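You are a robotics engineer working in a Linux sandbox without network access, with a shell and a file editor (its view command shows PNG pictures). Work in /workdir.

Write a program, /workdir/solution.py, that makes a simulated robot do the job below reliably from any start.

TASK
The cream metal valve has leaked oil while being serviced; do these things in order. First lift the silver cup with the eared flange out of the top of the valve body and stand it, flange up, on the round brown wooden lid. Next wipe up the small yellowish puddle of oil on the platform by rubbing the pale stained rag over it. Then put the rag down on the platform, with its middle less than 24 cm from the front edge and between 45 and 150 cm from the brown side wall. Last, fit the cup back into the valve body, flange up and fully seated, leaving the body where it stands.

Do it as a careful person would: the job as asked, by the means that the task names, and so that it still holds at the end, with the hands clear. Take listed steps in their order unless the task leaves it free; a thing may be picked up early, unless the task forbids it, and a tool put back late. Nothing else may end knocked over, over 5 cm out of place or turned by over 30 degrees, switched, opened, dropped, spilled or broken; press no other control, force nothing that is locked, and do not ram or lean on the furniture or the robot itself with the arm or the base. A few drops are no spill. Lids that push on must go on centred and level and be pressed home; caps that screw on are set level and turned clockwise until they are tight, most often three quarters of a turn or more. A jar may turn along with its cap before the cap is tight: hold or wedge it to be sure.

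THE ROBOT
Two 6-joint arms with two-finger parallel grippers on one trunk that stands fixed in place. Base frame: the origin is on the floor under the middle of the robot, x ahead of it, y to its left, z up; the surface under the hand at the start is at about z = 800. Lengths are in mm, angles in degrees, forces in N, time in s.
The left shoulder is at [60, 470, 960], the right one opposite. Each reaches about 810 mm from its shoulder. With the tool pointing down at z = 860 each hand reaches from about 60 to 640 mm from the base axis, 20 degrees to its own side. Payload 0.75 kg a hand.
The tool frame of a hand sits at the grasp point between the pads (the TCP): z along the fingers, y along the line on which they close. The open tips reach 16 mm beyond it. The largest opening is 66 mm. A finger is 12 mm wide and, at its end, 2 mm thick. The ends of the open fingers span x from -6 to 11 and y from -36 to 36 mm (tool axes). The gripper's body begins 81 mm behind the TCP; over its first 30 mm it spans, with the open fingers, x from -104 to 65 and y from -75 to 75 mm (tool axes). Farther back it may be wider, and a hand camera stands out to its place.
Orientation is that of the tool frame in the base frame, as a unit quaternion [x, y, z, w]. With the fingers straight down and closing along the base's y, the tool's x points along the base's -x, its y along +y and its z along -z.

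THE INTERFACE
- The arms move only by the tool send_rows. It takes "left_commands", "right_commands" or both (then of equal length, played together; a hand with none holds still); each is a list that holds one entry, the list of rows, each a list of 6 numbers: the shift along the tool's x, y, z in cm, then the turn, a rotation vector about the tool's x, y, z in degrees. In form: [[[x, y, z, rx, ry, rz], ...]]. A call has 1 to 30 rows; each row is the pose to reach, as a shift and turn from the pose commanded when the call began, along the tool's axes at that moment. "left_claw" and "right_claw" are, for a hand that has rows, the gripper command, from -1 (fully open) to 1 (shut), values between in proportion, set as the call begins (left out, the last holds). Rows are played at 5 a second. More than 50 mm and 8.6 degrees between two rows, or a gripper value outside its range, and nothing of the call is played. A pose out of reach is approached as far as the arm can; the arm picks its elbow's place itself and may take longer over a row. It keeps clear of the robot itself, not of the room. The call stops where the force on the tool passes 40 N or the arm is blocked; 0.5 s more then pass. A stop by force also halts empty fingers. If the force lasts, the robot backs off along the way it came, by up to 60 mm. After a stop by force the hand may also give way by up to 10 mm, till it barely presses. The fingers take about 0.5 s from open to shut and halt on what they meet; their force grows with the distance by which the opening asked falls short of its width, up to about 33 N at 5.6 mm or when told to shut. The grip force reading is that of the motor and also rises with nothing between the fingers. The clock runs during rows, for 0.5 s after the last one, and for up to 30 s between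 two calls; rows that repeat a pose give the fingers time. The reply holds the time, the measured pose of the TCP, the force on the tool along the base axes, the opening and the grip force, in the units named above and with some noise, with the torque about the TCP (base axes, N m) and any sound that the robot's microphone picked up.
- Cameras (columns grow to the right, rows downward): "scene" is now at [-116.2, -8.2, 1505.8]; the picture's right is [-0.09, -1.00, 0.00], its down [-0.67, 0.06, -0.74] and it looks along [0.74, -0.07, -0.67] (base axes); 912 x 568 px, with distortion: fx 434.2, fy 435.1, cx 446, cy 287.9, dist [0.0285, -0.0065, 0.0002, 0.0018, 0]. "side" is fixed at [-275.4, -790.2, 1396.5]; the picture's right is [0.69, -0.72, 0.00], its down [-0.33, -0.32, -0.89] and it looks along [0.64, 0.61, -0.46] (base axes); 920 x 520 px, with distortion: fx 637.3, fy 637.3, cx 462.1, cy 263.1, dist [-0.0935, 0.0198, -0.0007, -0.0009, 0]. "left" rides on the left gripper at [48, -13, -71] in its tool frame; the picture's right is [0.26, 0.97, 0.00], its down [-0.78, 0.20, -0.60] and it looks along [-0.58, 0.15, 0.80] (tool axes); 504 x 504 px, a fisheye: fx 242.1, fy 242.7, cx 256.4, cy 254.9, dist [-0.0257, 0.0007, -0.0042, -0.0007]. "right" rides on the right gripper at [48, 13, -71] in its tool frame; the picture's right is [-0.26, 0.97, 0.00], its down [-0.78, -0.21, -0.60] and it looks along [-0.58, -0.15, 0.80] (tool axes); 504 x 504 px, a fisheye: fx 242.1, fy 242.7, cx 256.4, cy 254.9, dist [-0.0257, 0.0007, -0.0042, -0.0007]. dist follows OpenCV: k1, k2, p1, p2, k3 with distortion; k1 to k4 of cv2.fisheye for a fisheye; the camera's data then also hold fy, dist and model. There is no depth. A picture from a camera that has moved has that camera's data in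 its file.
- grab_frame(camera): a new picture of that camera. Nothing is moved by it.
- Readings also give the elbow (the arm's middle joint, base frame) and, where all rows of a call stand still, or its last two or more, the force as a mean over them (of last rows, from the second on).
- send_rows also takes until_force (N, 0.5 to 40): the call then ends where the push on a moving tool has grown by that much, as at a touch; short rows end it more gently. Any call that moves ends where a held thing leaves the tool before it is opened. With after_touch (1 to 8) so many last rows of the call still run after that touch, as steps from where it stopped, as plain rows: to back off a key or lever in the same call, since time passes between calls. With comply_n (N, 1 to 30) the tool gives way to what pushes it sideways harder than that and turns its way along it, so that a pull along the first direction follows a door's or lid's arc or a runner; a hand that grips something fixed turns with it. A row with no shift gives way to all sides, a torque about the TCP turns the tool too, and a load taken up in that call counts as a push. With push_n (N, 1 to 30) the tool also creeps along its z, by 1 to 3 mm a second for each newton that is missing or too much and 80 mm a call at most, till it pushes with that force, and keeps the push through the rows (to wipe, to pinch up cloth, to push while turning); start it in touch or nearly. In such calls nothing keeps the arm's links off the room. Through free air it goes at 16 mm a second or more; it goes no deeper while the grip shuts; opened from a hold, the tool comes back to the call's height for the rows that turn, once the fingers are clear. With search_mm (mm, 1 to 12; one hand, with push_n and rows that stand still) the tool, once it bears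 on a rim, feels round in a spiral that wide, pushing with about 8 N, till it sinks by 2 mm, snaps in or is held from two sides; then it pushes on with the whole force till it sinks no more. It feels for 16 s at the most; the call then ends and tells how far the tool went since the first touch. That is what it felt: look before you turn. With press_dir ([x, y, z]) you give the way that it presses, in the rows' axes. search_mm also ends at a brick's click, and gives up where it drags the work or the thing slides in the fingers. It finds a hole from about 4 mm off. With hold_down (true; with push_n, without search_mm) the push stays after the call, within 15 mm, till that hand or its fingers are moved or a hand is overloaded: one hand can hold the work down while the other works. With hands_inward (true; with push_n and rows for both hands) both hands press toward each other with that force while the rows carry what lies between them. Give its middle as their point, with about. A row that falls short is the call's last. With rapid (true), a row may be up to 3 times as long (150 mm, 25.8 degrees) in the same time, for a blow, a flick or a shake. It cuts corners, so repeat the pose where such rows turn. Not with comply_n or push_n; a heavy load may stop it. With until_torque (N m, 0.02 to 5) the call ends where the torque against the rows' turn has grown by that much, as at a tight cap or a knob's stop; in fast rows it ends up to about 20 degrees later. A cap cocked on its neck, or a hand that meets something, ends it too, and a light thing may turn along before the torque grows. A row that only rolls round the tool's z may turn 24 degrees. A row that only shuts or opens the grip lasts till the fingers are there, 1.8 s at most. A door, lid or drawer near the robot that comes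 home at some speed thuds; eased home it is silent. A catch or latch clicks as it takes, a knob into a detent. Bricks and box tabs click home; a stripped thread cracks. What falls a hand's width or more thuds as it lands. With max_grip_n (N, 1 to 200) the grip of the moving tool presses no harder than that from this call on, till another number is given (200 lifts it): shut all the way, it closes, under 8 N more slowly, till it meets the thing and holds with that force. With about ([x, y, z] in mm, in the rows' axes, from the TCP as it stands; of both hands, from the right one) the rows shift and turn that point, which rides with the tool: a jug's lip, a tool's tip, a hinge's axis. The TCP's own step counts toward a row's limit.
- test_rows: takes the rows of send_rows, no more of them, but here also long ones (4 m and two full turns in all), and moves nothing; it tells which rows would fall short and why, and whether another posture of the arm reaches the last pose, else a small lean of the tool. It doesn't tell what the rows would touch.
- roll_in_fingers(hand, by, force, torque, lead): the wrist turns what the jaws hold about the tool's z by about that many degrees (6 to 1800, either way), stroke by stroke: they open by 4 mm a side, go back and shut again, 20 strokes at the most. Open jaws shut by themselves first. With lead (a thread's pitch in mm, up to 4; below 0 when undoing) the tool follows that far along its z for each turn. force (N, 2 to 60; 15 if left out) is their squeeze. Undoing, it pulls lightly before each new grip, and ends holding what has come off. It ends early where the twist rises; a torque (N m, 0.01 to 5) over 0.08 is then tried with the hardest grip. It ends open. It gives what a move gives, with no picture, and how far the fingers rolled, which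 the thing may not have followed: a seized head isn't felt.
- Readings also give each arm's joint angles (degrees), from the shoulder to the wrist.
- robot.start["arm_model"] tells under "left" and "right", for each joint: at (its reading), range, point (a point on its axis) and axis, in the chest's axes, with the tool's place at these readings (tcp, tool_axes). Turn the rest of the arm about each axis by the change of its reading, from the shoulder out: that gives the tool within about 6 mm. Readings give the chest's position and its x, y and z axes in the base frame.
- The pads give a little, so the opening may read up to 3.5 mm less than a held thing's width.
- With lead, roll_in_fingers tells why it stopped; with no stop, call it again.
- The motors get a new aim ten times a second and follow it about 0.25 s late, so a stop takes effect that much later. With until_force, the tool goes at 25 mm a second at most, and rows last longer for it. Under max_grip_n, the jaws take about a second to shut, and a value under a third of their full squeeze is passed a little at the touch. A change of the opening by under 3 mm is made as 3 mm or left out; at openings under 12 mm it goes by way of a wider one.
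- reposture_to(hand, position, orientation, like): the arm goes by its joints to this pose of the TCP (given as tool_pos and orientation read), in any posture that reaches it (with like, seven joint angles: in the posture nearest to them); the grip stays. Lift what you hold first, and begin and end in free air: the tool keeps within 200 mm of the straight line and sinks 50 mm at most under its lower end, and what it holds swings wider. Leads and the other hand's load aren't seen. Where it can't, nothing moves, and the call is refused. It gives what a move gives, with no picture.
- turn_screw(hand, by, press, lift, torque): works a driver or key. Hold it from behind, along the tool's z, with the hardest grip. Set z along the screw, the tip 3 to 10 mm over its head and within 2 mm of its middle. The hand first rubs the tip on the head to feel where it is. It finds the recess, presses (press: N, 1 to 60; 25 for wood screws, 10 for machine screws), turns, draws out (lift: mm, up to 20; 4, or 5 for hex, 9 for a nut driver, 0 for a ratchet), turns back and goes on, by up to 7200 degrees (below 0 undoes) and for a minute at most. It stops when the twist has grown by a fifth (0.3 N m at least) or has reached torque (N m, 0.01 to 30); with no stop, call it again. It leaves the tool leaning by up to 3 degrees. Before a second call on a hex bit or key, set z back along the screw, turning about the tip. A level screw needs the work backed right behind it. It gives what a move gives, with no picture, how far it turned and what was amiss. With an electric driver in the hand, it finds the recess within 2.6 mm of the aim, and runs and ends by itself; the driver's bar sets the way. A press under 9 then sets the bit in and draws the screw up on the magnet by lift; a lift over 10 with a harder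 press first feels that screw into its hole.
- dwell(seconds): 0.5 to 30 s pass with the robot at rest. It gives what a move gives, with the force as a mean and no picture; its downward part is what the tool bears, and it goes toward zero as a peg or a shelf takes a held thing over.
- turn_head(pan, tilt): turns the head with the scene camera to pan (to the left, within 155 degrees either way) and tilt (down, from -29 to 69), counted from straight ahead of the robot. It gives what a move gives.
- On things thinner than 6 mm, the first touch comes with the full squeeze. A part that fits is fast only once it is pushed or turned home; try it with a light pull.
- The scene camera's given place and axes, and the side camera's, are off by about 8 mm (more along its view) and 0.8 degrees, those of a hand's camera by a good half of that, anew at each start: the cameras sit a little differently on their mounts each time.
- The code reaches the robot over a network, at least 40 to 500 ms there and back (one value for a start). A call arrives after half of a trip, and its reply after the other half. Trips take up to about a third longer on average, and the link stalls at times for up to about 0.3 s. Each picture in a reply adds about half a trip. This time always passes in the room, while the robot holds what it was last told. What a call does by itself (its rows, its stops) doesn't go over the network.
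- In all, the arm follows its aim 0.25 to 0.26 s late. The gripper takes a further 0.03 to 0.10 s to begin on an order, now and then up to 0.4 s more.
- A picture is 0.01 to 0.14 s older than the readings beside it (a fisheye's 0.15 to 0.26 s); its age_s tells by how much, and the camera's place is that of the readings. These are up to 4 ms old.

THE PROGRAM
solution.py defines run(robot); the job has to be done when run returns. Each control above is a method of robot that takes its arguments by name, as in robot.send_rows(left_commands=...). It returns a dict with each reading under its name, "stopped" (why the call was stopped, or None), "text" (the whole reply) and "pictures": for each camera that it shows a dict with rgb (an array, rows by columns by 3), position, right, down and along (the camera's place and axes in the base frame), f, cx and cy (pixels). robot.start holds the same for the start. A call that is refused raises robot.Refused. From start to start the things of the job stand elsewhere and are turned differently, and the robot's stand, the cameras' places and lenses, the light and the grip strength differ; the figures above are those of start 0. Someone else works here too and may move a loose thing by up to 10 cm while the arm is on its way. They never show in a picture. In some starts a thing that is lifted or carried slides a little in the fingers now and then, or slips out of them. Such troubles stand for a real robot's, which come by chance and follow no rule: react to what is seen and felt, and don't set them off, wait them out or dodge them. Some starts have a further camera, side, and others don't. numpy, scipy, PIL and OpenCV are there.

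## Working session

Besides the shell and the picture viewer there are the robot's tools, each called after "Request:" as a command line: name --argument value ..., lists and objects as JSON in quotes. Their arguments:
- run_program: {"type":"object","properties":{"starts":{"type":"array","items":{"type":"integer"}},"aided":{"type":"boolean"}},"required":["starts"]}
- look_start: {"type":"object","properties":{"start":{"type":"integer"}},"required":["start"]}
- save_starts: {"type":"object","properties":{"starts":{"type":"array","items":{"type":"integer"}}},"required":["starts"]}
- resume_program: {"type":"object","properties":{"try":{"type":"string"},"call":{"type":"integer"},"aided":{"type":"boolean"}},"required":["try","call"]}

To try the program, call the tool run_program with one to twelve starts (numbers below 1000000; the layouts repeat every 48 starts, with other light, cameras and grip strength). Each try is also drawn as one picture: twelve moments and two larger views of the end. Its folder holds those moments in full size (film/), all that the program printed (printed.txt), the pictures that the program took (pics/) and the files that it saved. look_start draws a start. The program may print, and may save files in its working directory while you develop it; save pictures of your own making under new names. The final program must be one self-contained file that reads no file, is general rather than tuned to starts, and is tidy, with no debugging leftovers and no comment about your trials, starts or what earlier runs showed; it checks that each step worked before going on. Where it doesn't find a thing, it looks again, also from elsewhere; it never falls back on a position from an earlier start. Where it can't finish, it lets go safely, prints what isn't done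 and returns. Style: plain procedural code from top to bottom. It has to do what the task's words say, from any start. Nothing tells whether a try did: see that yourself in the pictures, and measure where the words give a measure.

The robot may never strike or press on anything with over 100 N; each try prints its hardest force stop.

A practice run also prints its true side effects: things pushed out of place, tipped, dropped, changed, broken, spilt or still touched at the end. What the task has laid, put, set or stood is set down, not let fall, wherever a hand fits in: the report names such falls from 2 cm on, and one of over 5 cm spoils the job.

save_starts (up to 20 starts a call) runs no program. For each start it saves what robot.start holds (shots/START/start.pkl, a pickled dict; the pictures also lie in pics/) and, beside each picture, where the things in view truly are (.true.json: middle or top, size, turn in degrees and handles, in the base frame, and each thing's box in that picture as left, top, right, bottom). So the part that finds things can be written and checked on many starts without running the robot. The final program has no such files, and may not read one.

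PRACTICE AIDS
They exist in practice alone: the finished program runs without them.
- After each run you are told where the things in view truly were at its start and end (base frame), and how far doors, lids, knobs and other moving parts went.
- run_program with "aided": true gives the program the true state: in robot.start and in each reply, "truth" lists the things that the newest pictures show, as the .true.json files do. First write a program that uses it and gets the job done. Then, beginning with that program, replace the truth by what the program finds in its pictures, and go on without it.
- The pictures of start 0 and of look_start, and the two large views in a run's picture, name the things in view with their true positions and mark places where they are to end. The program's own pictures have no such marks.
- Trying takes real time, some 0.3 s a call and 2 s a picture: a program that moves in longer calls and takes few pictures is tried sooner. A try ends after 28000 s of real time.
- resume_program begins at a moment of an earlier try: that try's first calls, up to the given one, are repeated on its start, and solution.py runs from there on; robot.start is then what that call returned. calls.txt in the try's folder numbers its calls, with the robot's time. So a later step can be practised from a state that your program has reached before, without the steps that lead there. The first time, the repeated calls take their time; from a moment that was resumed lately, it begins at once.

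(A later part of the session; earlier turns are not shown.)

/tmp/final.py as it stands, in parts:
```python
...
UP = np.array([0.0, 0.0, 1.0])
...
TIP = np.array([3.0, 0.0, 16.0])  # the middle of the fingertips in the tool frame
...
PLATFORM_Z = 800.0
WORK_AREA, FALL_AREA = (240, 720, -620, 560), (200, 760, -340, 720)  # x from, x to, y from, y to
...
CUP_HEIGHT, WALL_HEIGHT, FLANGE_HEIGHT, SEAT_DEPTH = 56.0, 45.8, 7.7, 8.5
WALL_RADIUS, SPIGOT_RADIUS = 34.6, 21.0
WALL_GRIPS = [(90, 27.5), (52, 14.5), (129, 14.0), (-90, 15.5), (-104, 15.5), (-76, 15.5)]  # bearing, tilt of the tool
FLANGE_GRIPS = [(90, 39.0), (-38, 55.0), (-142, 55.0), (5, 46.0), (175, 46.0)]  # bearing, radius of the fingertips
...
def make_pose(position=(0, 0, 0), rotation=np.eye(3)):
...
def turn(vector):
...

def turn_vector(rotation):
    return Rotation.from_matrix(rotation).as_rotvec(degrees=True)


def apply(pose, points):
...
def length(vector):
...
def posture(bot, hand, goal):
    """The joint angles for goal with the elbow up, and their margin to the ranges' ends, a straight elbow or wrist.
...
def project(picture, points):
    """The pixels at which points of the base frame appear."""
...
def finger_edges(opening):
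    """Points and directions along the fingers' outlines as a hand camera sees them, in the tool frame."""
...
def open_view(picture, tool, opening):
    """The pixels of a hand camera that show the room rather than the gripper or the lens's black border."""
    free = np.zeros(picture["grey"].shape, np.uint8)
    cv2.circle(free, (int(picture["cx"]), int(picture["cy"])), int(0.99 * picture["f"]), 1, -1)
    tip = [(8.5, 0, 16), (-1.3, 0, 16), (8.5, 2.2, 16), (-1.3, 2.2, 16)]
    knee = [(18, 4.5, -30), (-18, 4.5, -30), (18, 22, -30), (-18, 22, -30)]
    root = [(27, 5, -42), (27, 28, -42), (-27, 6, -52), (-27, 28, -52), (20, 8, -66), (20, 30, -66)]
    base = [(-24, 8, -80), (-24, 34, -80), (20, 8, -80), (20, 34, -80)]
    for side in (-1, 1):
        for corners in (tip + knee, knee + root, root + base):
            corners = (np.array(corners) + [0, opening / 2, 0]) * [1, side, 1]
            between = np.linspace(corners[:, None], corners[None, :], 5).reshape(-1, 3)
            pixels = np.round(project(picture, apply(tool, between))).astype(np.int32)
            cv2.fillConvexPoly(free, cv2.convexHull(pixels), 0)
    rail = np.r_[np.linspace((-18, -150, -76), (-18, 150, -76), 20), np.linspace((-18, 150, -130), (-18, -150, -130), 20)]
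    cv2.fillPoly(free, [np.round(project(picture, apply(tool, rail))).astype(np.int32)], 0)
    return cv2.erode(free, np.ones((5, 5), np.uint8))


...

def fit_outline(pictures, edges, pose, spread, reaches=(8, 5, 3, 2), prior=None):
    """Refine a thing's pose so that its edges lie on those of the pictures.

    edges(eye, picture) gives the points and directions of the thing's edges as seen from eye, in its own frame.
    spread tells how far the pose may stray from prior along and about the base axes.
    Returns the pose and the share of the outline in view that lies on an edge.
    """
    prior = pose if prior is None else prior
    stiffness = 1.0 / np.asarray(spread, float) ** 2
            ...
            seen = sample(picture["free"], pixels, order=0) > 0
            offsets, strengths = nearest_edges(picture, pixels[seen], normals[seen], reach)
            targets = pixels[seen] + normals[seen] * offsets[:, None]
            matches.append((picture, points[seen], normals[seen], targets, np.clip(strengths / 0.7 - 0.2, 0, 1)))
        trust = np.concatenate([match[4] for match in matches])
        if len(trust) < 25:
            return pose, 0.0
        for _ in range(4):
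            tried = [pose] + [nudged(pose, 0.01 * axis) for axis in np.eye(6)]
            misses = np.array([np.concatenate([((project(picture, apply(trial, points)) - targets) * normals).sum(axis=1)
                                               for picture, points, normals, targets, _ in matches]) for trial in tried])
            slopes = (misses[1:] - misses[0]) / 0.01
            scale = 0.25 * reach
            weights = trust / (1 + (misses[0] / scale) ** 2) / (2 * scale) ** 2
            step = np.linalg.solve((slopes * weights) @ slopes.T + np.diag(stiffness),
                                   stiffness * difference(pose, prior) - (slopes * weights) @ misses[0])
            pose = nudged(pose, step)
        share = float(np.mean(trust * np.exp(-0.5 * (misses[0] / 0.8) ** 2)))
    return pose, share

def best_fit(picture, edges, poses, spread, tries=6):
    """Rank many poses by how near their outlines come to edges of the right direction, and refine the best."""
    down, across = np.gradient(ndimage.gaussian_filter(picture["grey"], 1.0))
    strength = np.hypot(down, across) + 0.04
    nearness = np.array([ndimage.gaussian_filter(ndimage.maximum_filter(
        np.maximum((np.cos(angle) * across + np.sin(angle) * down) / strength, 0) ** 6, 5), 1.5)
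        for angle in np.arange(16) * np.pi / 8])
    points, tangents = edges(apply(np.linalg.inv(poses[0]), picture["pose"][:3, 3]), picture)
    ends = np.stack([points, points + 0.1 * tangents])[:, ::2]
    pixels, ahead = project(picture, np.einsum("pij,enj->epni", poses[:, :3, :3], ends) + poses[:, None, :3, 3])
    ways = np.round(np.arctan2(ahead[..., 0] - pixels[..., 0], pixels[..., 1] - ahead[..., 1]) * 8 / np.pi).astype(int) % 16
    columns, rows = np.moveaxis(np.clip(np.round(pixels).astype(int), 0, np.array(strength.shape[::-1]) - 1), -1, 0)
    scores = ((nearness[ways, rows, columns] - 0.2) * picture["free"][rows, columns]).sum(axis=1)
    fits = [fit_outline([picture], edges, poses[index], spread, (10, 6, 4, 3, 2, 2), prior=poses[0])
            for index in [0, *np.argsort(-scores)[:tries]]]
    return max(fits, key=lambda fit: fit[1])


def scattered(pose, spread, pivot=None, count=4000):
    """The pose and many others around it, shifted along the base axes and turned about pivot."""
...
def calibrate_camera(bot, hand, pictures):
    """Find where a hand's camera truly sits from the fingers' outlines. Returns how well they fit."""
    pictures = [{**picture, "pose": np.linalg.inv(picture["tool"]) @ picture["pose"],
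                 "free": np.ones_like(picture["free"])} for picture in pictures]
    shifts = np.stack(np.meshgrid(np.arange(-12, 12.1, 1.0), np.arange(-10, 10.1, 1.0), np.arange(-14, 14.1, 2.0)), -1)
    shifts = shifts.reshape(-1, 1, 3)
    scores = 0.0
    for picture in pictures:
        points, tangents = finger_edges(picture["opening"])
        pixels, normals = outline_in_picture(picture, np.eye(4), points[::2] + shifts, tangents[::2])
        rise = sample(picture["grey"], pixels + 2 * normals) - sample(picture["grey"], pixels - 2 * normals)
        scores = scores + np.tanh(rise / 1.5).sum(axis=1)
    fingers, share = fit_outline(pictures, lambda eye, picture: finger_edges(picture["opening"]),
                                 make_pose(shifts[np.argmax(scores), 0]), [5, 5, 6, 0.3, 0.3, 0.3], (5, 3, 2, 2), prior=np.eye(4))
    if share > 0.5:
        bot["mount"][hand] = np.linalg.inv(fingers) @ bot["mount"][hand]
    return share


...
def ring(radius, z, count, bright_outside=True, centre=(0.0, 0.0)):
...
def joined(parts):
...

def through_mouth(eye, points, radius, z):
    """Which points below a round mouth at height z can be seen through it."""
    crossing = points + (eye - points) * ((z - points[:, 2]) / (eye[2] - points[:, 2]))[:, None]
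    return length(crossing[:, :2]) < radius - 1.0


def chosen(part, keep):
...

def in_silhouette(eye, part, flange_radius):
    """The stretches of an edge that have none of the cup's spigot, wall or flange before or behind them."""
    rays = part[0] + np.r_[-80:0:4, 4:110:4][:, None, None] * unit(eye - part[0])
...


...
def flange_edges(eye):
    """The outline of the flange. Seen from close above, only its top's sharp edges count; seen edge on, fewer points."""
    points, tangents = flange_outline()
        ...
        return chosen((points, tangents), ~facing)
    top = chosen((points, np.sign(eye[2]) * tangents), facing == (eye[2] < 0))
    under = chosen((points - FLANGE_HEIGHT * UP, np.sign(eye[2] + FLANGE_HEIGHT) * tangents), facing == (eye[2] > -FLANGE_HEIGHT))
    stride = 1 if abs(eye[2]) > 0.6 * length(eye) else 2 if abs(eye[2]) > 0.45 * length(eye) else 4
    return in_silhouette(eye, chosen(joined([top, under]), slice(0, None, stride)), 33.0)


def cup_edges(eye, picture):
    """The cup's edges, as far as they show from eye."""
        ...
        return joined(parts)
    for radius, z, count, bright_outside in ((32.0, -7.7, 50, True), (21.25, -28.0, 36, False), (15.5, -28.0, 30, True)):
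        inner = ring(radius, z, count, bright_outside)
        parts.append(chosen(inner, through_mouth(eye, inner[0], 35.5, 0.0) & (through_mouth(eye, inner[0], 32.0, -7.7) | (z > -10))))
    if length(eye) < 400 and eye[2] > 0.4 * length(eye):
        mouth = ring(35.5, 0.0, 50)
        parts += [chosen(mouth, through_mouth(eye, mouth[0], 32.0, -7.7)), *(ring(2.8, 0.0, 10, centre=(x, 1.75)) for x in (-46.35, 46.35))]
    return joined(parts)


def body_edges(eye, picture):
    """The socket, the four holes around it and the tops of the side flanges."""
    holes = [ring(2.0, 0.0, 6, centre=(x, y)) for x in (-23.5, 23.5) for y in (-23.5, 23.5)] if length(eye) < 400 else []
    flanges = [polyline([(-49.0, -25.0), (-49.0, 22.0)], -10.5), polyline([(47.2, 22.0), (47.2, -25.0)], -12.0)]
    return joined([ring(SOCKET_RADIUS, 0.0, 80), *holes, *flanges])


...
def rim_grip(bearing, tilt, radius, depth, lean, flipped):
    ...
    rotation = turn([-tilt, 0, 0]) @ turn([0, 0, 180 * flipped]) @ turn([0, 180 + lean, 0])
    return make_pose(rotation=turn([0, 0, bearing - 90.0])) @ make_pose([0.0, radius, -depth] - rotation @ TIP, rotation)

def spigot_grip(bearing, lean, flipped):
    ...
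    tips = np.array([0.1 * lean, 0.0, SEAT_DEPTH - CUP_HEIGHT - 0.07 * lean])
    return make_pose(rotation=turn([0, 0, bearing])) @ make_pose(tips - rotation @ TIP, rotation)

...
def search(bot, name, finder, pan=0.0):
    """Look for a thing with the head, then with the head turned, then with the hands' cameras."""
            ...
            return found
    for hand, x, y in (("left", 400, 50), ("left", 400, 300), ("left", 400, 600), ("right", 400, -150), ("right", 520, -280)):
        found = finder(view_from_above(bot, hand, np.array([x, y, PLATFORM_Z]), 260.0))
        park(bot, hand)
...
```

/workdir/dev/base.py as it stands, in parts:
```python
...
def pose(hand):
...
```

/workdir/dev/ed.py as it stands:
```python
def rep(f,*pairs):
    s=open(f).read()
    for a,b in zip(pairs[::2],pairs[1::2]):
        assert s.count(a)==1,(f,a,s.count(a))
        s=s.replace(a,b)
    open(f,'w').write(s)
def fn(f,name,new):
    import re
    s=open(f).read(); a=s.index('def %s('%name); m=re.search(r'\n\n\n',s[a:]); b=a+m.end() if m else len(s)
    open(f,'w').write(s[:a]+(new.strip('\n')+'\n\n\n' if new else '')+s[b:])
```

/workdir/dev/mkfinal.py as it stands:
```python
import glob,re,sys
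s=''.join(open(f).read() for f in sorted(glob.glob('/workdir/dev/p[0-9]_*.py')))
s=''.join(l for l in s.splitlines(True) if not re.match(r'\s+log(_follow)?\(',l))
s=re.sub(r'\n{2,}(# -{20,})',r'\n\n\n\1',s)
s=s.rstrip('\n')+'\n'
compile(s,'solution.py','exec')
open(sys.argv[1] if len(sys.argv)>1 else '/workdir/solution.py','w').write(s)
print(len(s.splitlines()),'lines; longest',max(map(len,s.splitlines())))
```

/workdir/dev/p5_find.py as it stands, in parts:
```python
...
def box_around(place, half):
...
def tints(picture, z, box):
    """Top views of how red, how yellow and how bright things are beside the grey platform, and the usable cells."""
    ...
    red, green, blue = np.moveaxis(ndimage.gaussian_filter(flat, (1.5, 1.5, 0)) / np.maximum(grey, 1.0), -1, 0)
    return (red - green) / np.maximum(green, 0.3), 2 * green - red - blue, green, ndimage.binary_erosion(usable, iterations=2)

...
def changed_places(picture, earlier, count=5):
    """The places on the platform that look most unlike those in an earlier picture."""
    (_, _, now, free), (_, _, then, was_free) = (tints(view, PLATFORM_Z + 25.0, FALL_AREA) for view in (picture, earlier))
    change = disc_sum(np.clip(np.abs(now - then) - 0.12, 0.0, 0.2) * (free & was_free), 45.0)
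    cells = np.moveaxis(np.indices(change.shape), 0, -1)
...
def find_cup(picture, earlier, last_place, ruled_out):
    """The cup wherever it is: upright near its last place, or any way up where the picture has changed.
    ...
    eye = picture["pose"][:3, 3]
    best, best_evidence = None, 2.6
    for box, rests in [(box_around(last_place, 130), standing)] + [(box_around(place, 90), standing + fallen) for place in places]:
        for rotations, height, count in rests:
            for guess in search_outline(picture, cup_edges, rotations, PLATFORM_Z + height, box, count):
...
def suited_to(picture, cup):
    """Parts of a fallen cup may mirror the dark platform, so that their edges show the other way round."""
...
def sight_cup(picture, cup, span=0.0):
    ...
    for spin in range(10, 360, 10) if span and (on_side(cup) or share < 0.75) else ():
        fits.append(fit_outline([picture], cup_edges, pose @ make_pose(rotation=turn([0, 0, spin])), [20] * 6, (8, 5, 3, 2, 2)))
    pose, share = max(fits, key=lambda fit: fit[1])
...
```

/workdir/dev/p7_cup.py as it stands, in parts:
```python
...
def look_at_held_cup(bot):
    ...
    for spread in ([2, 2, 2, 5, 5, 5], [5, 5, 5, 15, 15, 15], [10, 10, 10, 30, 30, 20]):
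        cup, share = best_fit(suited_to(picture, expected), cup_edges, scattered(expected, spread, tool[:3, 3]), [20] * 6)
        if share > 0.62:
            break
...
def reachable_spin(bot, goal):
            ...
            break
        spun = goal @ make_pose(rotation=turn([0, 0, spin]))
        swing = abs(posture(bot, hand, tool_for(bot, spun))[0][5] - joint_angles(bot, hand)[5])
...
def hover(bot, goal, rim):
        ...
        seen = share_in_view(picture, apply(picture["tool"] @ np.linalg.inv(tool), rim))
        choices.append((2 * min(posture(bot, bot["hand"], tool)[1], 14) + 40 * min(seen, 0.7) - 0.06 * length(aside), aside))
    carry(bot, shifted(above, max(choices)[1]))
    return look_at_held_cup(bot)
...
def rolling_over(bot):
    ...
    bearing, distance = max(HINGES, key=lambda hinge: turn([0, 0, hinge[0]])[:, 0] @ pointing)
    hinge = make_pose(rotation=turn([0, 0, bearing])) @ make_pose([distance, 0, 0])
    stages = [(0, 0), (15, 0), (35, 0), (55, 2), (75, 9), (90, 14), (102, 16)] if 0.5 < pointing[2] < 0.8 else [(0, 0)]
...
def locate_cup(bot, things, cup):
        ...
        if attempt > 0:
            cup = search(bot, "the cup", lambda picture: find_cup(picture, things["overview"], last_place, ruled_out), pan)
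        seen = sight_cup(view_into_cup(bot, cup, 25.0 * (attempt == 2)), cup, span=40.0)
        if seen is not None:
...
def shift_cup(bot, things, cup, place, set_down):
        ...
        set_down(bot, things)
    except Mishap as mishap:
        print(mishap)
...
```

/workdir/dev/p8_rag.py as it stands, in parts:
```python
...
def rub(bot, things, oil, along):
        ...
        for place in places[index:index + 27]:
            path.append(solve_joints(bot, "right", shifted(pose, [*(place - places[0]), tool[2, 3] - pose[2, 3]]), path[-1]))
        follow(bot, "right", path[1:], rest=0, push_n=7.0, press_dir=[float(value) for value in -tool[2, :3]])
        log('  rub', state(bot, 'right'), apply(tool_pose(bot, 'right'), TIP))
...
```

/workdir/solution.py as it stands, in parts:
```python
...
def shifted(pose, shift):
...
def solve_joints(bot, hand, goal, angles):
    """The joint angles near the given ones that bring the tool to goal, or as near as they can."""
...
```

```bash
cd /workdir/dev; python3 - <<'E'
from ed import *
rep('p3_cam.py',
'''    rail = np.r_[np.linspace((-18, -150, -76), (-18, 150, -76), 20), np.linspace((-18, 150, -130), (-18, -150, -130), 20)]
''','''    rail = np.vstack([np.linspace((-18, -150, -76), (-18, 150, -76), 20),
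                      np.linspace((-18, 150, -130), (-18, -150, -130), 20)])
''',
'''            misses = np.array([np.concatenate([((project(picture, apply(trial, points)) - targets) * normals).sum(axis=1)
                                               for picture, points, normals, targets, _ in matches]) for trial in tried])
''','''            misses = np.array([edge_misses(matches, variant) for variant in variants])
''','            tried = [pose]','            variants = [pose]',
'''def fit_outline(''','''def edge_misses(matches, pose):
    """By how many pixels a thing's outline misses the edges that it was matched with."""
    return np.concatenate([((project(picture, apply(pose, points)) - targets) * normals).sum(axis=1)
                           for picture, points, normals, targets, _ in matches])


def fit_outline(''',
'''    ways = np.round(np.arctan2(ahead[..., 0] - pixels[..., 0], pixels[..., 1] - ahead[..., 1]) * 8 / np.pi).astype(int) % 16
''','''    along = ahead - pixels
    ways = np.round(np.arctan2(along[..., 0], -along[..., 1]) * 8 / np.pi).astype(int) % 16
''',
'''    fingers, share = fit_outline(pictures, lambda eye, picture: finger_edges(picture["opening"]),
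                                 make_pose(shifts[np.argmax(scores), 0]), [5, 5, 6, 0.3, 0.3, 0.3], (5, 3, 2, 2), prior=np.eye(4))
''','''    guess = make_pose(shifts[np.argmax(scores), 0])
    fingers, share = fit_outline(pictures, lambda eye, picture: finger_edges(picture["opening"]), guess,
                                 [5, 5, 6, 0.3, 0.3, 0.3], (5, 3, 2, 2), prior=np.eye(4))
''')
rep('p4_things.py',
'''    """The outline of the flange. Seen from close above, only its top's sharp edges count; seen edge on, fewer points."""''',
'''    """The flange's outline. From close above only its top's sharp edges count; seen edge on, it gets fewer points."""''',
'''    under = chosen((points - FLANGE_HEIGHT * UP, np.sign(eye[2] + FLANGE_HEIGHT) * tangents), facing == (eye[2] > -FLANGE_HEIGHT))''',
'''    under = chosen((points - FLANGE_HEIGHT * UP, np.sign(eye[2] + FLANGE_HEIGHT) * tangents),
                   facing == (eye[2] > -FLANGE_HEIGHT))''',
'''    for radius, z, count, bright_outside in ((32.0, -7.7, 50, True), (21.25, -28.0, 36, False), (15.5, -28.0, 30, True)):
        inner = ring(radius, z, count, bright_outside)
        parts.append(chosen(inner, through_mouth(eye, inner[0], 35.5, 0.0) & (through_mouth(eye, inner[0], 32.0, -7.7) | (z > -10))))
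    if length(eye) < 400 and eye[2] > 0.4 * length(eye):
        mouth = ring(35.5, 0.0, 50)
        parts += [chosen(mouth, through_mouth(eye, mouth[0], 32.0, -7.7)), *(ring(2.8, 0.0, 10, centre=(x, 1.75)) for x in (-46.35, 46.35))]
''','''    bore, mouth = ring(BORE_RADIUS, -FLANGE_HEIGHT, 50), ring(MOUTH_RADIUS, 0.0, 50)
    floor = joined([ring(21.25, -BORE_DEPTH, 36, bright_outside=False), ring(15.5, -BORE_DEPTH, 30)])
    inside = joined([bore, seen_through(eye, floor, BORE_RADIUS, -FLANGE_HEIGHT)])
    parts.append(seen_through(eye, inside, MOUTH_RADIUS, 0.0))
    if length(eye) < 400 and eye[2] > 0.4 * length(eye):
        parts.append(seen_through(eye, mouth, BORE_RADIUS, -FLANGE_HEIGHT))
        parts += [ring(2.8, 0.0, 10, centre=(x, 1.75)) for x in (-46.35, 46.35)]  # the holes in the ears
''',
'''    holes = [ring(2.0, 0.0, 6, centre=(x, y)) for x in (-23.5, 23.5) for y in (-23.5, 23.5)] if length(eye) < 400 else []
''','''    holes = [ring(2.0, 0.0, 6, centre=(x, y)) for x in (-23.5, 23.5) for y in (-23.5, 23.5) if length(eye) < 400]
''',
'''    return make_pose(rotation=turn([0, 0, bearing - 90.0])) @ make_pose([0.0, radius, -depth] - rotation @ TIP, rotation)''',
'''    return spin_by(bearing - 90.0) @ make_pose([0.0, radius, -depth] - rotation @ TIP, rotation)''',
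'make_pose(rotation=turn([0, 0, bearing])) @ make_pose(tips','spin_by(bearing) @ make_pose(tips',
'def cup_edges(eye, picture):','def cup_edges(eye, _picture):','def body_edges(eye, picture):','def body_edges(eye, _picture):')
fn('p4_things.py','through_mouth','')
rep('p4_things.py','''def in_silhouette(''','''def seen_through(eye, part, radius, z):
    """The stretches of an edge whose lines of sight pass through a round opening at height z."""
    points = part[0]
    crossing = points + (eye - points) * ((z - points[:, 2]) / (eye[2] - points[:, 2]))[:, None]
    return chosen(part, length(crossing[:, :2]) < radius - 1.0)


def in_silhouette(''')
rep('p1_head.py','WALL_RADIUS, SPIGOT_RADIUS = 34.6, 21.0\n','WALL_RADIUS, SPIGOT_RADIUS, MOUTH_RADIUS, BORE_RADIUS, BORE_DEPTH = 34.6, 21.0, 35.5, 32.0, 28.0\n',
'''def turn_vector(''','''def spin_by(angle):
    return make_pose(rotation=turn([0, 0, angle]))


def turn_vector(''')
rep('p5_find.py',
'''    return (red - green) / np.maximum(green, 0.3), 2 * green - red - blue, green, ndimage.binary_erosion(usable, iterations=2)''',
'''    usable = ndimage.binary_erosion(usable, iterations=2)
    return (red - green) / np.maximum(green, 0.3), 2 * green - red - blue, green, usable''',
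'''    (_, _, now, free), (_, _, then, was_free) = (tints(view, PLATFORM_Z + 25.0, FALL_AREA) for view in (picture, earlier))
''','''    _, _, now, free = tints(picture, PLATFORM_Z + 25.0, FALL_AREA)
    _, _, then, was_free = tints(earlier, PLATFORM_Z + 25.0, FALL_AREA)
''',
'''    best, best_evidence = None, 2.6
    for box, rests in [(box_around(last_place, 130), standing)] + [(box_around(place, 90), standing + fallen) for place in places]:
''','''    areas = [(box_around(last_place, 130), standing)] + [(box_around(place, 90), standing + fallen) for place in places]
    best, best_evidence = None, 2.6
    for box, rests in areas:
''',
'pose @ make_pose(rotation=turn([0, 0, spin]))','pose @ spin_by(spin)')
rep('p6_look.py','''    for hand, x, y in (("left", 400, 50), ("left", 400, 300), ("left", 400, 600), ("right", 400, -150), ("right", 520, -280)):
''','''    for x, y in ((400, 50), (400, 300), (400, 600), (400, -150), (520, -280), (350, -420)):
        hand = "left" if y > 0 else "right"
''')
rep('p7_cup.py',
'''        cup, share = best_fit(suited_to(picture, expected), cup_edges, scattered(expected, spread, tool[:3, 3]), [20] * 6)
''','''        poses = scattered(expected, spread, pivot=tool[:3, 3])
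        cup, share = best_fit(suited_to(picture, expected), cup_edges, poses, [20] * 6)
''',
'''        choices.append((2 * min(posture(bot, bot["hand"], tool)[1], 14) + 40 * min(seen, 0.7) - 0.06 * length(aside), aside))
''','''        margin = posture(bot, bot["hand"], tool)[1]
        choices.append((2 * min(margin, 14) + 40 * min(seen, 0.7) - 0.06 * length(aside), aside))
''',
'''            cup = search(bot, "the cup", lambda picture: find_cup(picture, things["overview"], last_place, ruled_out), pan)
''','''            cup = search(bot, "the cup", lambda view: find_cup(view, things["overview"], last_place, ruled_out), pan)
''',
'goal @ make_pose(rotation=turn([0, 0, spin]))','goal @ spin_by(spin)',
'make_pose(rotation=turn([0, 0, bearing])) @ make_pose([distance','spin_by(bearing) @ make_pose([distance',
'    except Mishap as mishap:','    except (Mishap, bot["robot"].Refused) as mishap:')
E
python3 mkfinal.py /tmp/final.py; python3 lint.py /tmp/final.py; python3 - <<'E'
import numpy as np,glob
def load(d):
    g={}; exec(''.join(open(f).read() for f in sorted(glob.glob(d+'/p[0-9]_*.py'))),g); return g
a,b=load('/workdir/dev/bak3'),load('/workdir/dev')
r=np.random.default_rng(0); ok=True
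for k in range(400):
    e=r.normal(size=3); e*=r.choice([150,250,800])/np.linalg.norm(e)
    for f in ('cup_edges','body_edges'):
        x,y=a[f](e,None),b[f](e,None); ok&=x[0].shape==y[0].shape and np.allclose(x[0],y[0]) and np.allclose(x[1],y[1])
for f,ar in (('wall_grips',(22.5,)),('spigot_grips',()),('flange_grips',())): ok&=all(np.allclose(x[1],y[1]) for x,y in zip(a[f](*ar),b[f](*ar)))
print(ok)
E
sed -n '/picking the cup up/,/the rag$/p' /tmp/final.py | sed -n 1,135p
```

```text
1579 lines; longest 125
unused local cup_edges _picture
unused local body_edges _picture
unused set()
True
# ---------------------------------------------------------------- picking the cup up

def reach_margin(bot, hand, tool):
    """The arm's least margin at this pose and on the ways into it and out of it."""
    return min(posture(bot, hand, pose)[1] for pose in (tool, shifted(tool, 35 * UP), backed(tool, 60)))


def hands_for(bot, place, next_place=None):
    """The hands that easily reach a place, or else the nearer one. One that also reaches the next place comes first."""
    nearest = min(stretch(bot, hand, place) for hand in HANDS)
    hands = [hand for hand in HANDS if stretch(bot, hand, place) <= max(nearest, EASY_REACH)]
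    also = HANDS if next_place is None else hands_for(bot, next_place)
    return sorted(hands, key=lambda hand: (hand not in also, hand != bot["hand"]))


def use_hand(bot, hand):
    if hand != bot["hand"]:
        park(bot, bot["hand"])
    bot["hand"] = hand


def room_around(points, things):
    """How far points stay from the side wall, the valve body and the lid."""
    gaps = [things["wall"] - 20.0 - points[:, 1]]
    for top, radius in ((things["body"][:3, 3] + 5 * UP, 62.0), (things["lid"], LID_RADIUS)):
        gaps.append(np.maximum(length(points[:, :2] - top[:2]) - radius, points[:, 2] - top[2]))
    return np.min(gaps)


def gripper_points(tool, opening):
    """Points on the outside of the fingers, the camera, the gripper's body and the wrist."""
    sections = (((-2, 9), opening / 2 + 2, 16), ((-18, 18), opening / 2 + 22, -30), ((30, 70), 35, -60),
                ((-104, 0, 65), 75, -81), ((-55, 55), 55, -240))
    return apply(tool, [(x, y, z) for xs, half, z in sections for x in xs for y in (-half, 0, half)])


def clearance(tool, things):
    """How far the half-open gripper stays from the platform and the things on it."""
    points = gripper_points(tool, RIM_OPENING)
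    return min(points[:, 2].min() - PLATFORM_Z, room_around(points, things))


def best_grip(bot, things, hand, cup, grips, least_gap, goal=None):
    """The most comfortable of the grips that reach the cup, if possible one that reaches its goal as well."""
    choices = []
    for drawback, grip in grips:
        gap = clearance(cup @ grip, things)
        margin = reach_margin(bot, hand, cup @ grip) if gap > least_gap else 0.0
        if margin > 2:
            goal_margin = 0.0 if goal is None else np.clip(reach_margin(bot, hand, goal @ grip), -10, 20)
            drawback += 0.1 * abs(posture(bot, hand, cup @ grip)[0][3])
            drawback += 6.0 * sum(np.allclose(grip, other) for other in bot["failed_grips"])
            choices.append((1.5 * (min(margin, 20) + goal_margin) + min(gap, 12) + 3 * min(gap, 4) - drawback, grip))
    return max(choices, key=lambda choice: choice[0])[1] if choices else None


def glide(bot, tool, way, distances):
    """Take the hand along a line through tool in short steps, each of which makes up for the last one's miss."""
    for distance in distances:
        goal = shifted(tool, distance * way)
        move(bot, bot["hand"], goal, 12.0 + 0.6 * length(goal[:3, 3] - tool_pose(bot, bot["hand"])[:3, 3]))


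def pick_cup(bot, cup, grip):
    """Close in on the cup, looking again and again, then grip it and lift it."""
    bot["held"] = np.linalg.inv(grip)
    set_opening(bot, bot["hand"], opening_for(grip))
    if travel(bot, bot["hand"], backed(cup @ grip, 85)):
        raise Mishap("The hand was stopped on its way to the cup.")
    for distances, allowed in (((70,), 25.0), ((52, 38), 6.0), ((22, 9), 5.0)):
        tool = cup @ grip
        glide(bot, tool, -tool[:3, 2], distances)
        expected, cup = cup, sight_cup(look(bot, bot["hand"]), cup)
        if cup is None or length(cup[:3, 3] - expected[:3, 3]) > allowed:
            raise Mishap("The cup isn't where it was.")
    settle(bot, bot["hand"], cup @ grip, tolerance=1.3, speed=20.0)
    if length(difference(tool_pose(bot, bot["hand"]), cup @ grip)[:3]) > 6.0:
        raise Mishap("The fingers don't get to their place on the cup.")
    set_opening(bot, bot["hand"], 0.0)
    check_hold(bot)
    glide(bot, tool_pose(bot, bot["hand"]), cup[:3, 2] if cup[2, 2] > 0.95 else UP, (5, 14, 32))
    check_hold(bot)


def opening_for(grip):
    return SPIGOT_OPENING if grip[2, 2] > 0.5 else RIM_OPENING


def check_hold(bot):
    if not holds(bot, bot["hand"]):
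        raise Mishap("The cup isn't between the fingers.")


def held_cup(bot):
    return tool_pose(bot, bot["hand"]) @ bot["held"]


def tool_for(bot, cup):
    """The tool's pose that puts the held cup at this pose."""
    return cup @ np.linalg.inv(bot["held"])


def look_at_held_cup(bot):
    """Measure how the cup sits in the fingers now. Returns the picture of what shows around it."""
    picture = look(bot, bot["hand"])
    check_hold(bot)
    tool, expected = picture["tool"], held_cup(bot)
    for spread in ([2, 2, 2, 5, 5, 5], [5, 5, 5, 15, 15, 15], [10, 10, 10, 30, 30, 20]):
        poses = scattered(expected, spread, pivot=tool[:3, 3])
        cup, share = best_fit(suited_to(picture, expected), cup_edges, poses, [20] * 6)
        if share > 0.62:
            break
    if share > 0.52:
        bot["held"] = np.linalg.inv(tool) @ cup
    if share <= 0.52 or apply(np.linalg.inv(bot["held"]), TIP)[2] > -12.0:
        raise Mishap("The cup has slid in the fingers.")
    return without_cup(picture, cup)


# ---------------------------------------------------------------- putting the cup down

def carry(bot, cup):
    """Take the held cup to this pose, no higher than it takes to clear the valve body."""
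    goal = tool_for(bot, cup)
    tools = [forward(bot, bot["hand"], angles)[0] for angles in straight_path(bot, bot["hand"], goal, 150.0)]
    hang = max(tool[2, 3] - apply(tool @ bot["held"], cup_hull())[:, 2].min() for tool in tools)
    travel(bot, bot["hand"], goal, PLATFORM_Z + BODY_HEIGHT + 30.0 + hang)
    check_hold(bot)


def reachable_spin(bot, goal):
    """The held cup's goal, turned about its own axis no further than the arm's reach and the wrist's range need."""
    hand, best, least = bot["hand"], goal, np.inf
    for spin in sorted(range(-180, 180, 10), key=abs):
        if abs(spin) >= least:
```

```bash
cd /workdir/dev; python3 - <<'E'
from ed import *
rep('p8_rag.py','''            path.append(solve_joints(bot, "right", shifted(pose, [*(place - places[0]), tool[2, 3] - pose[2, 3]]), path[-1]))
''','''            goal = shifted(pose, [*(place - places[0]), tool[2, 3] - pose[2, 3]])
            path.append(solve_joints(bot, "right", goal, path[-1]))
''')
E
python3 mkfinal.py; python3 lint.py ../solution.py; cp ../solution.py final_v1.py
```

```text
1580 lines; longest 120
unused local cup_edges _picture
unused local body_edges _picture
unused set()
```

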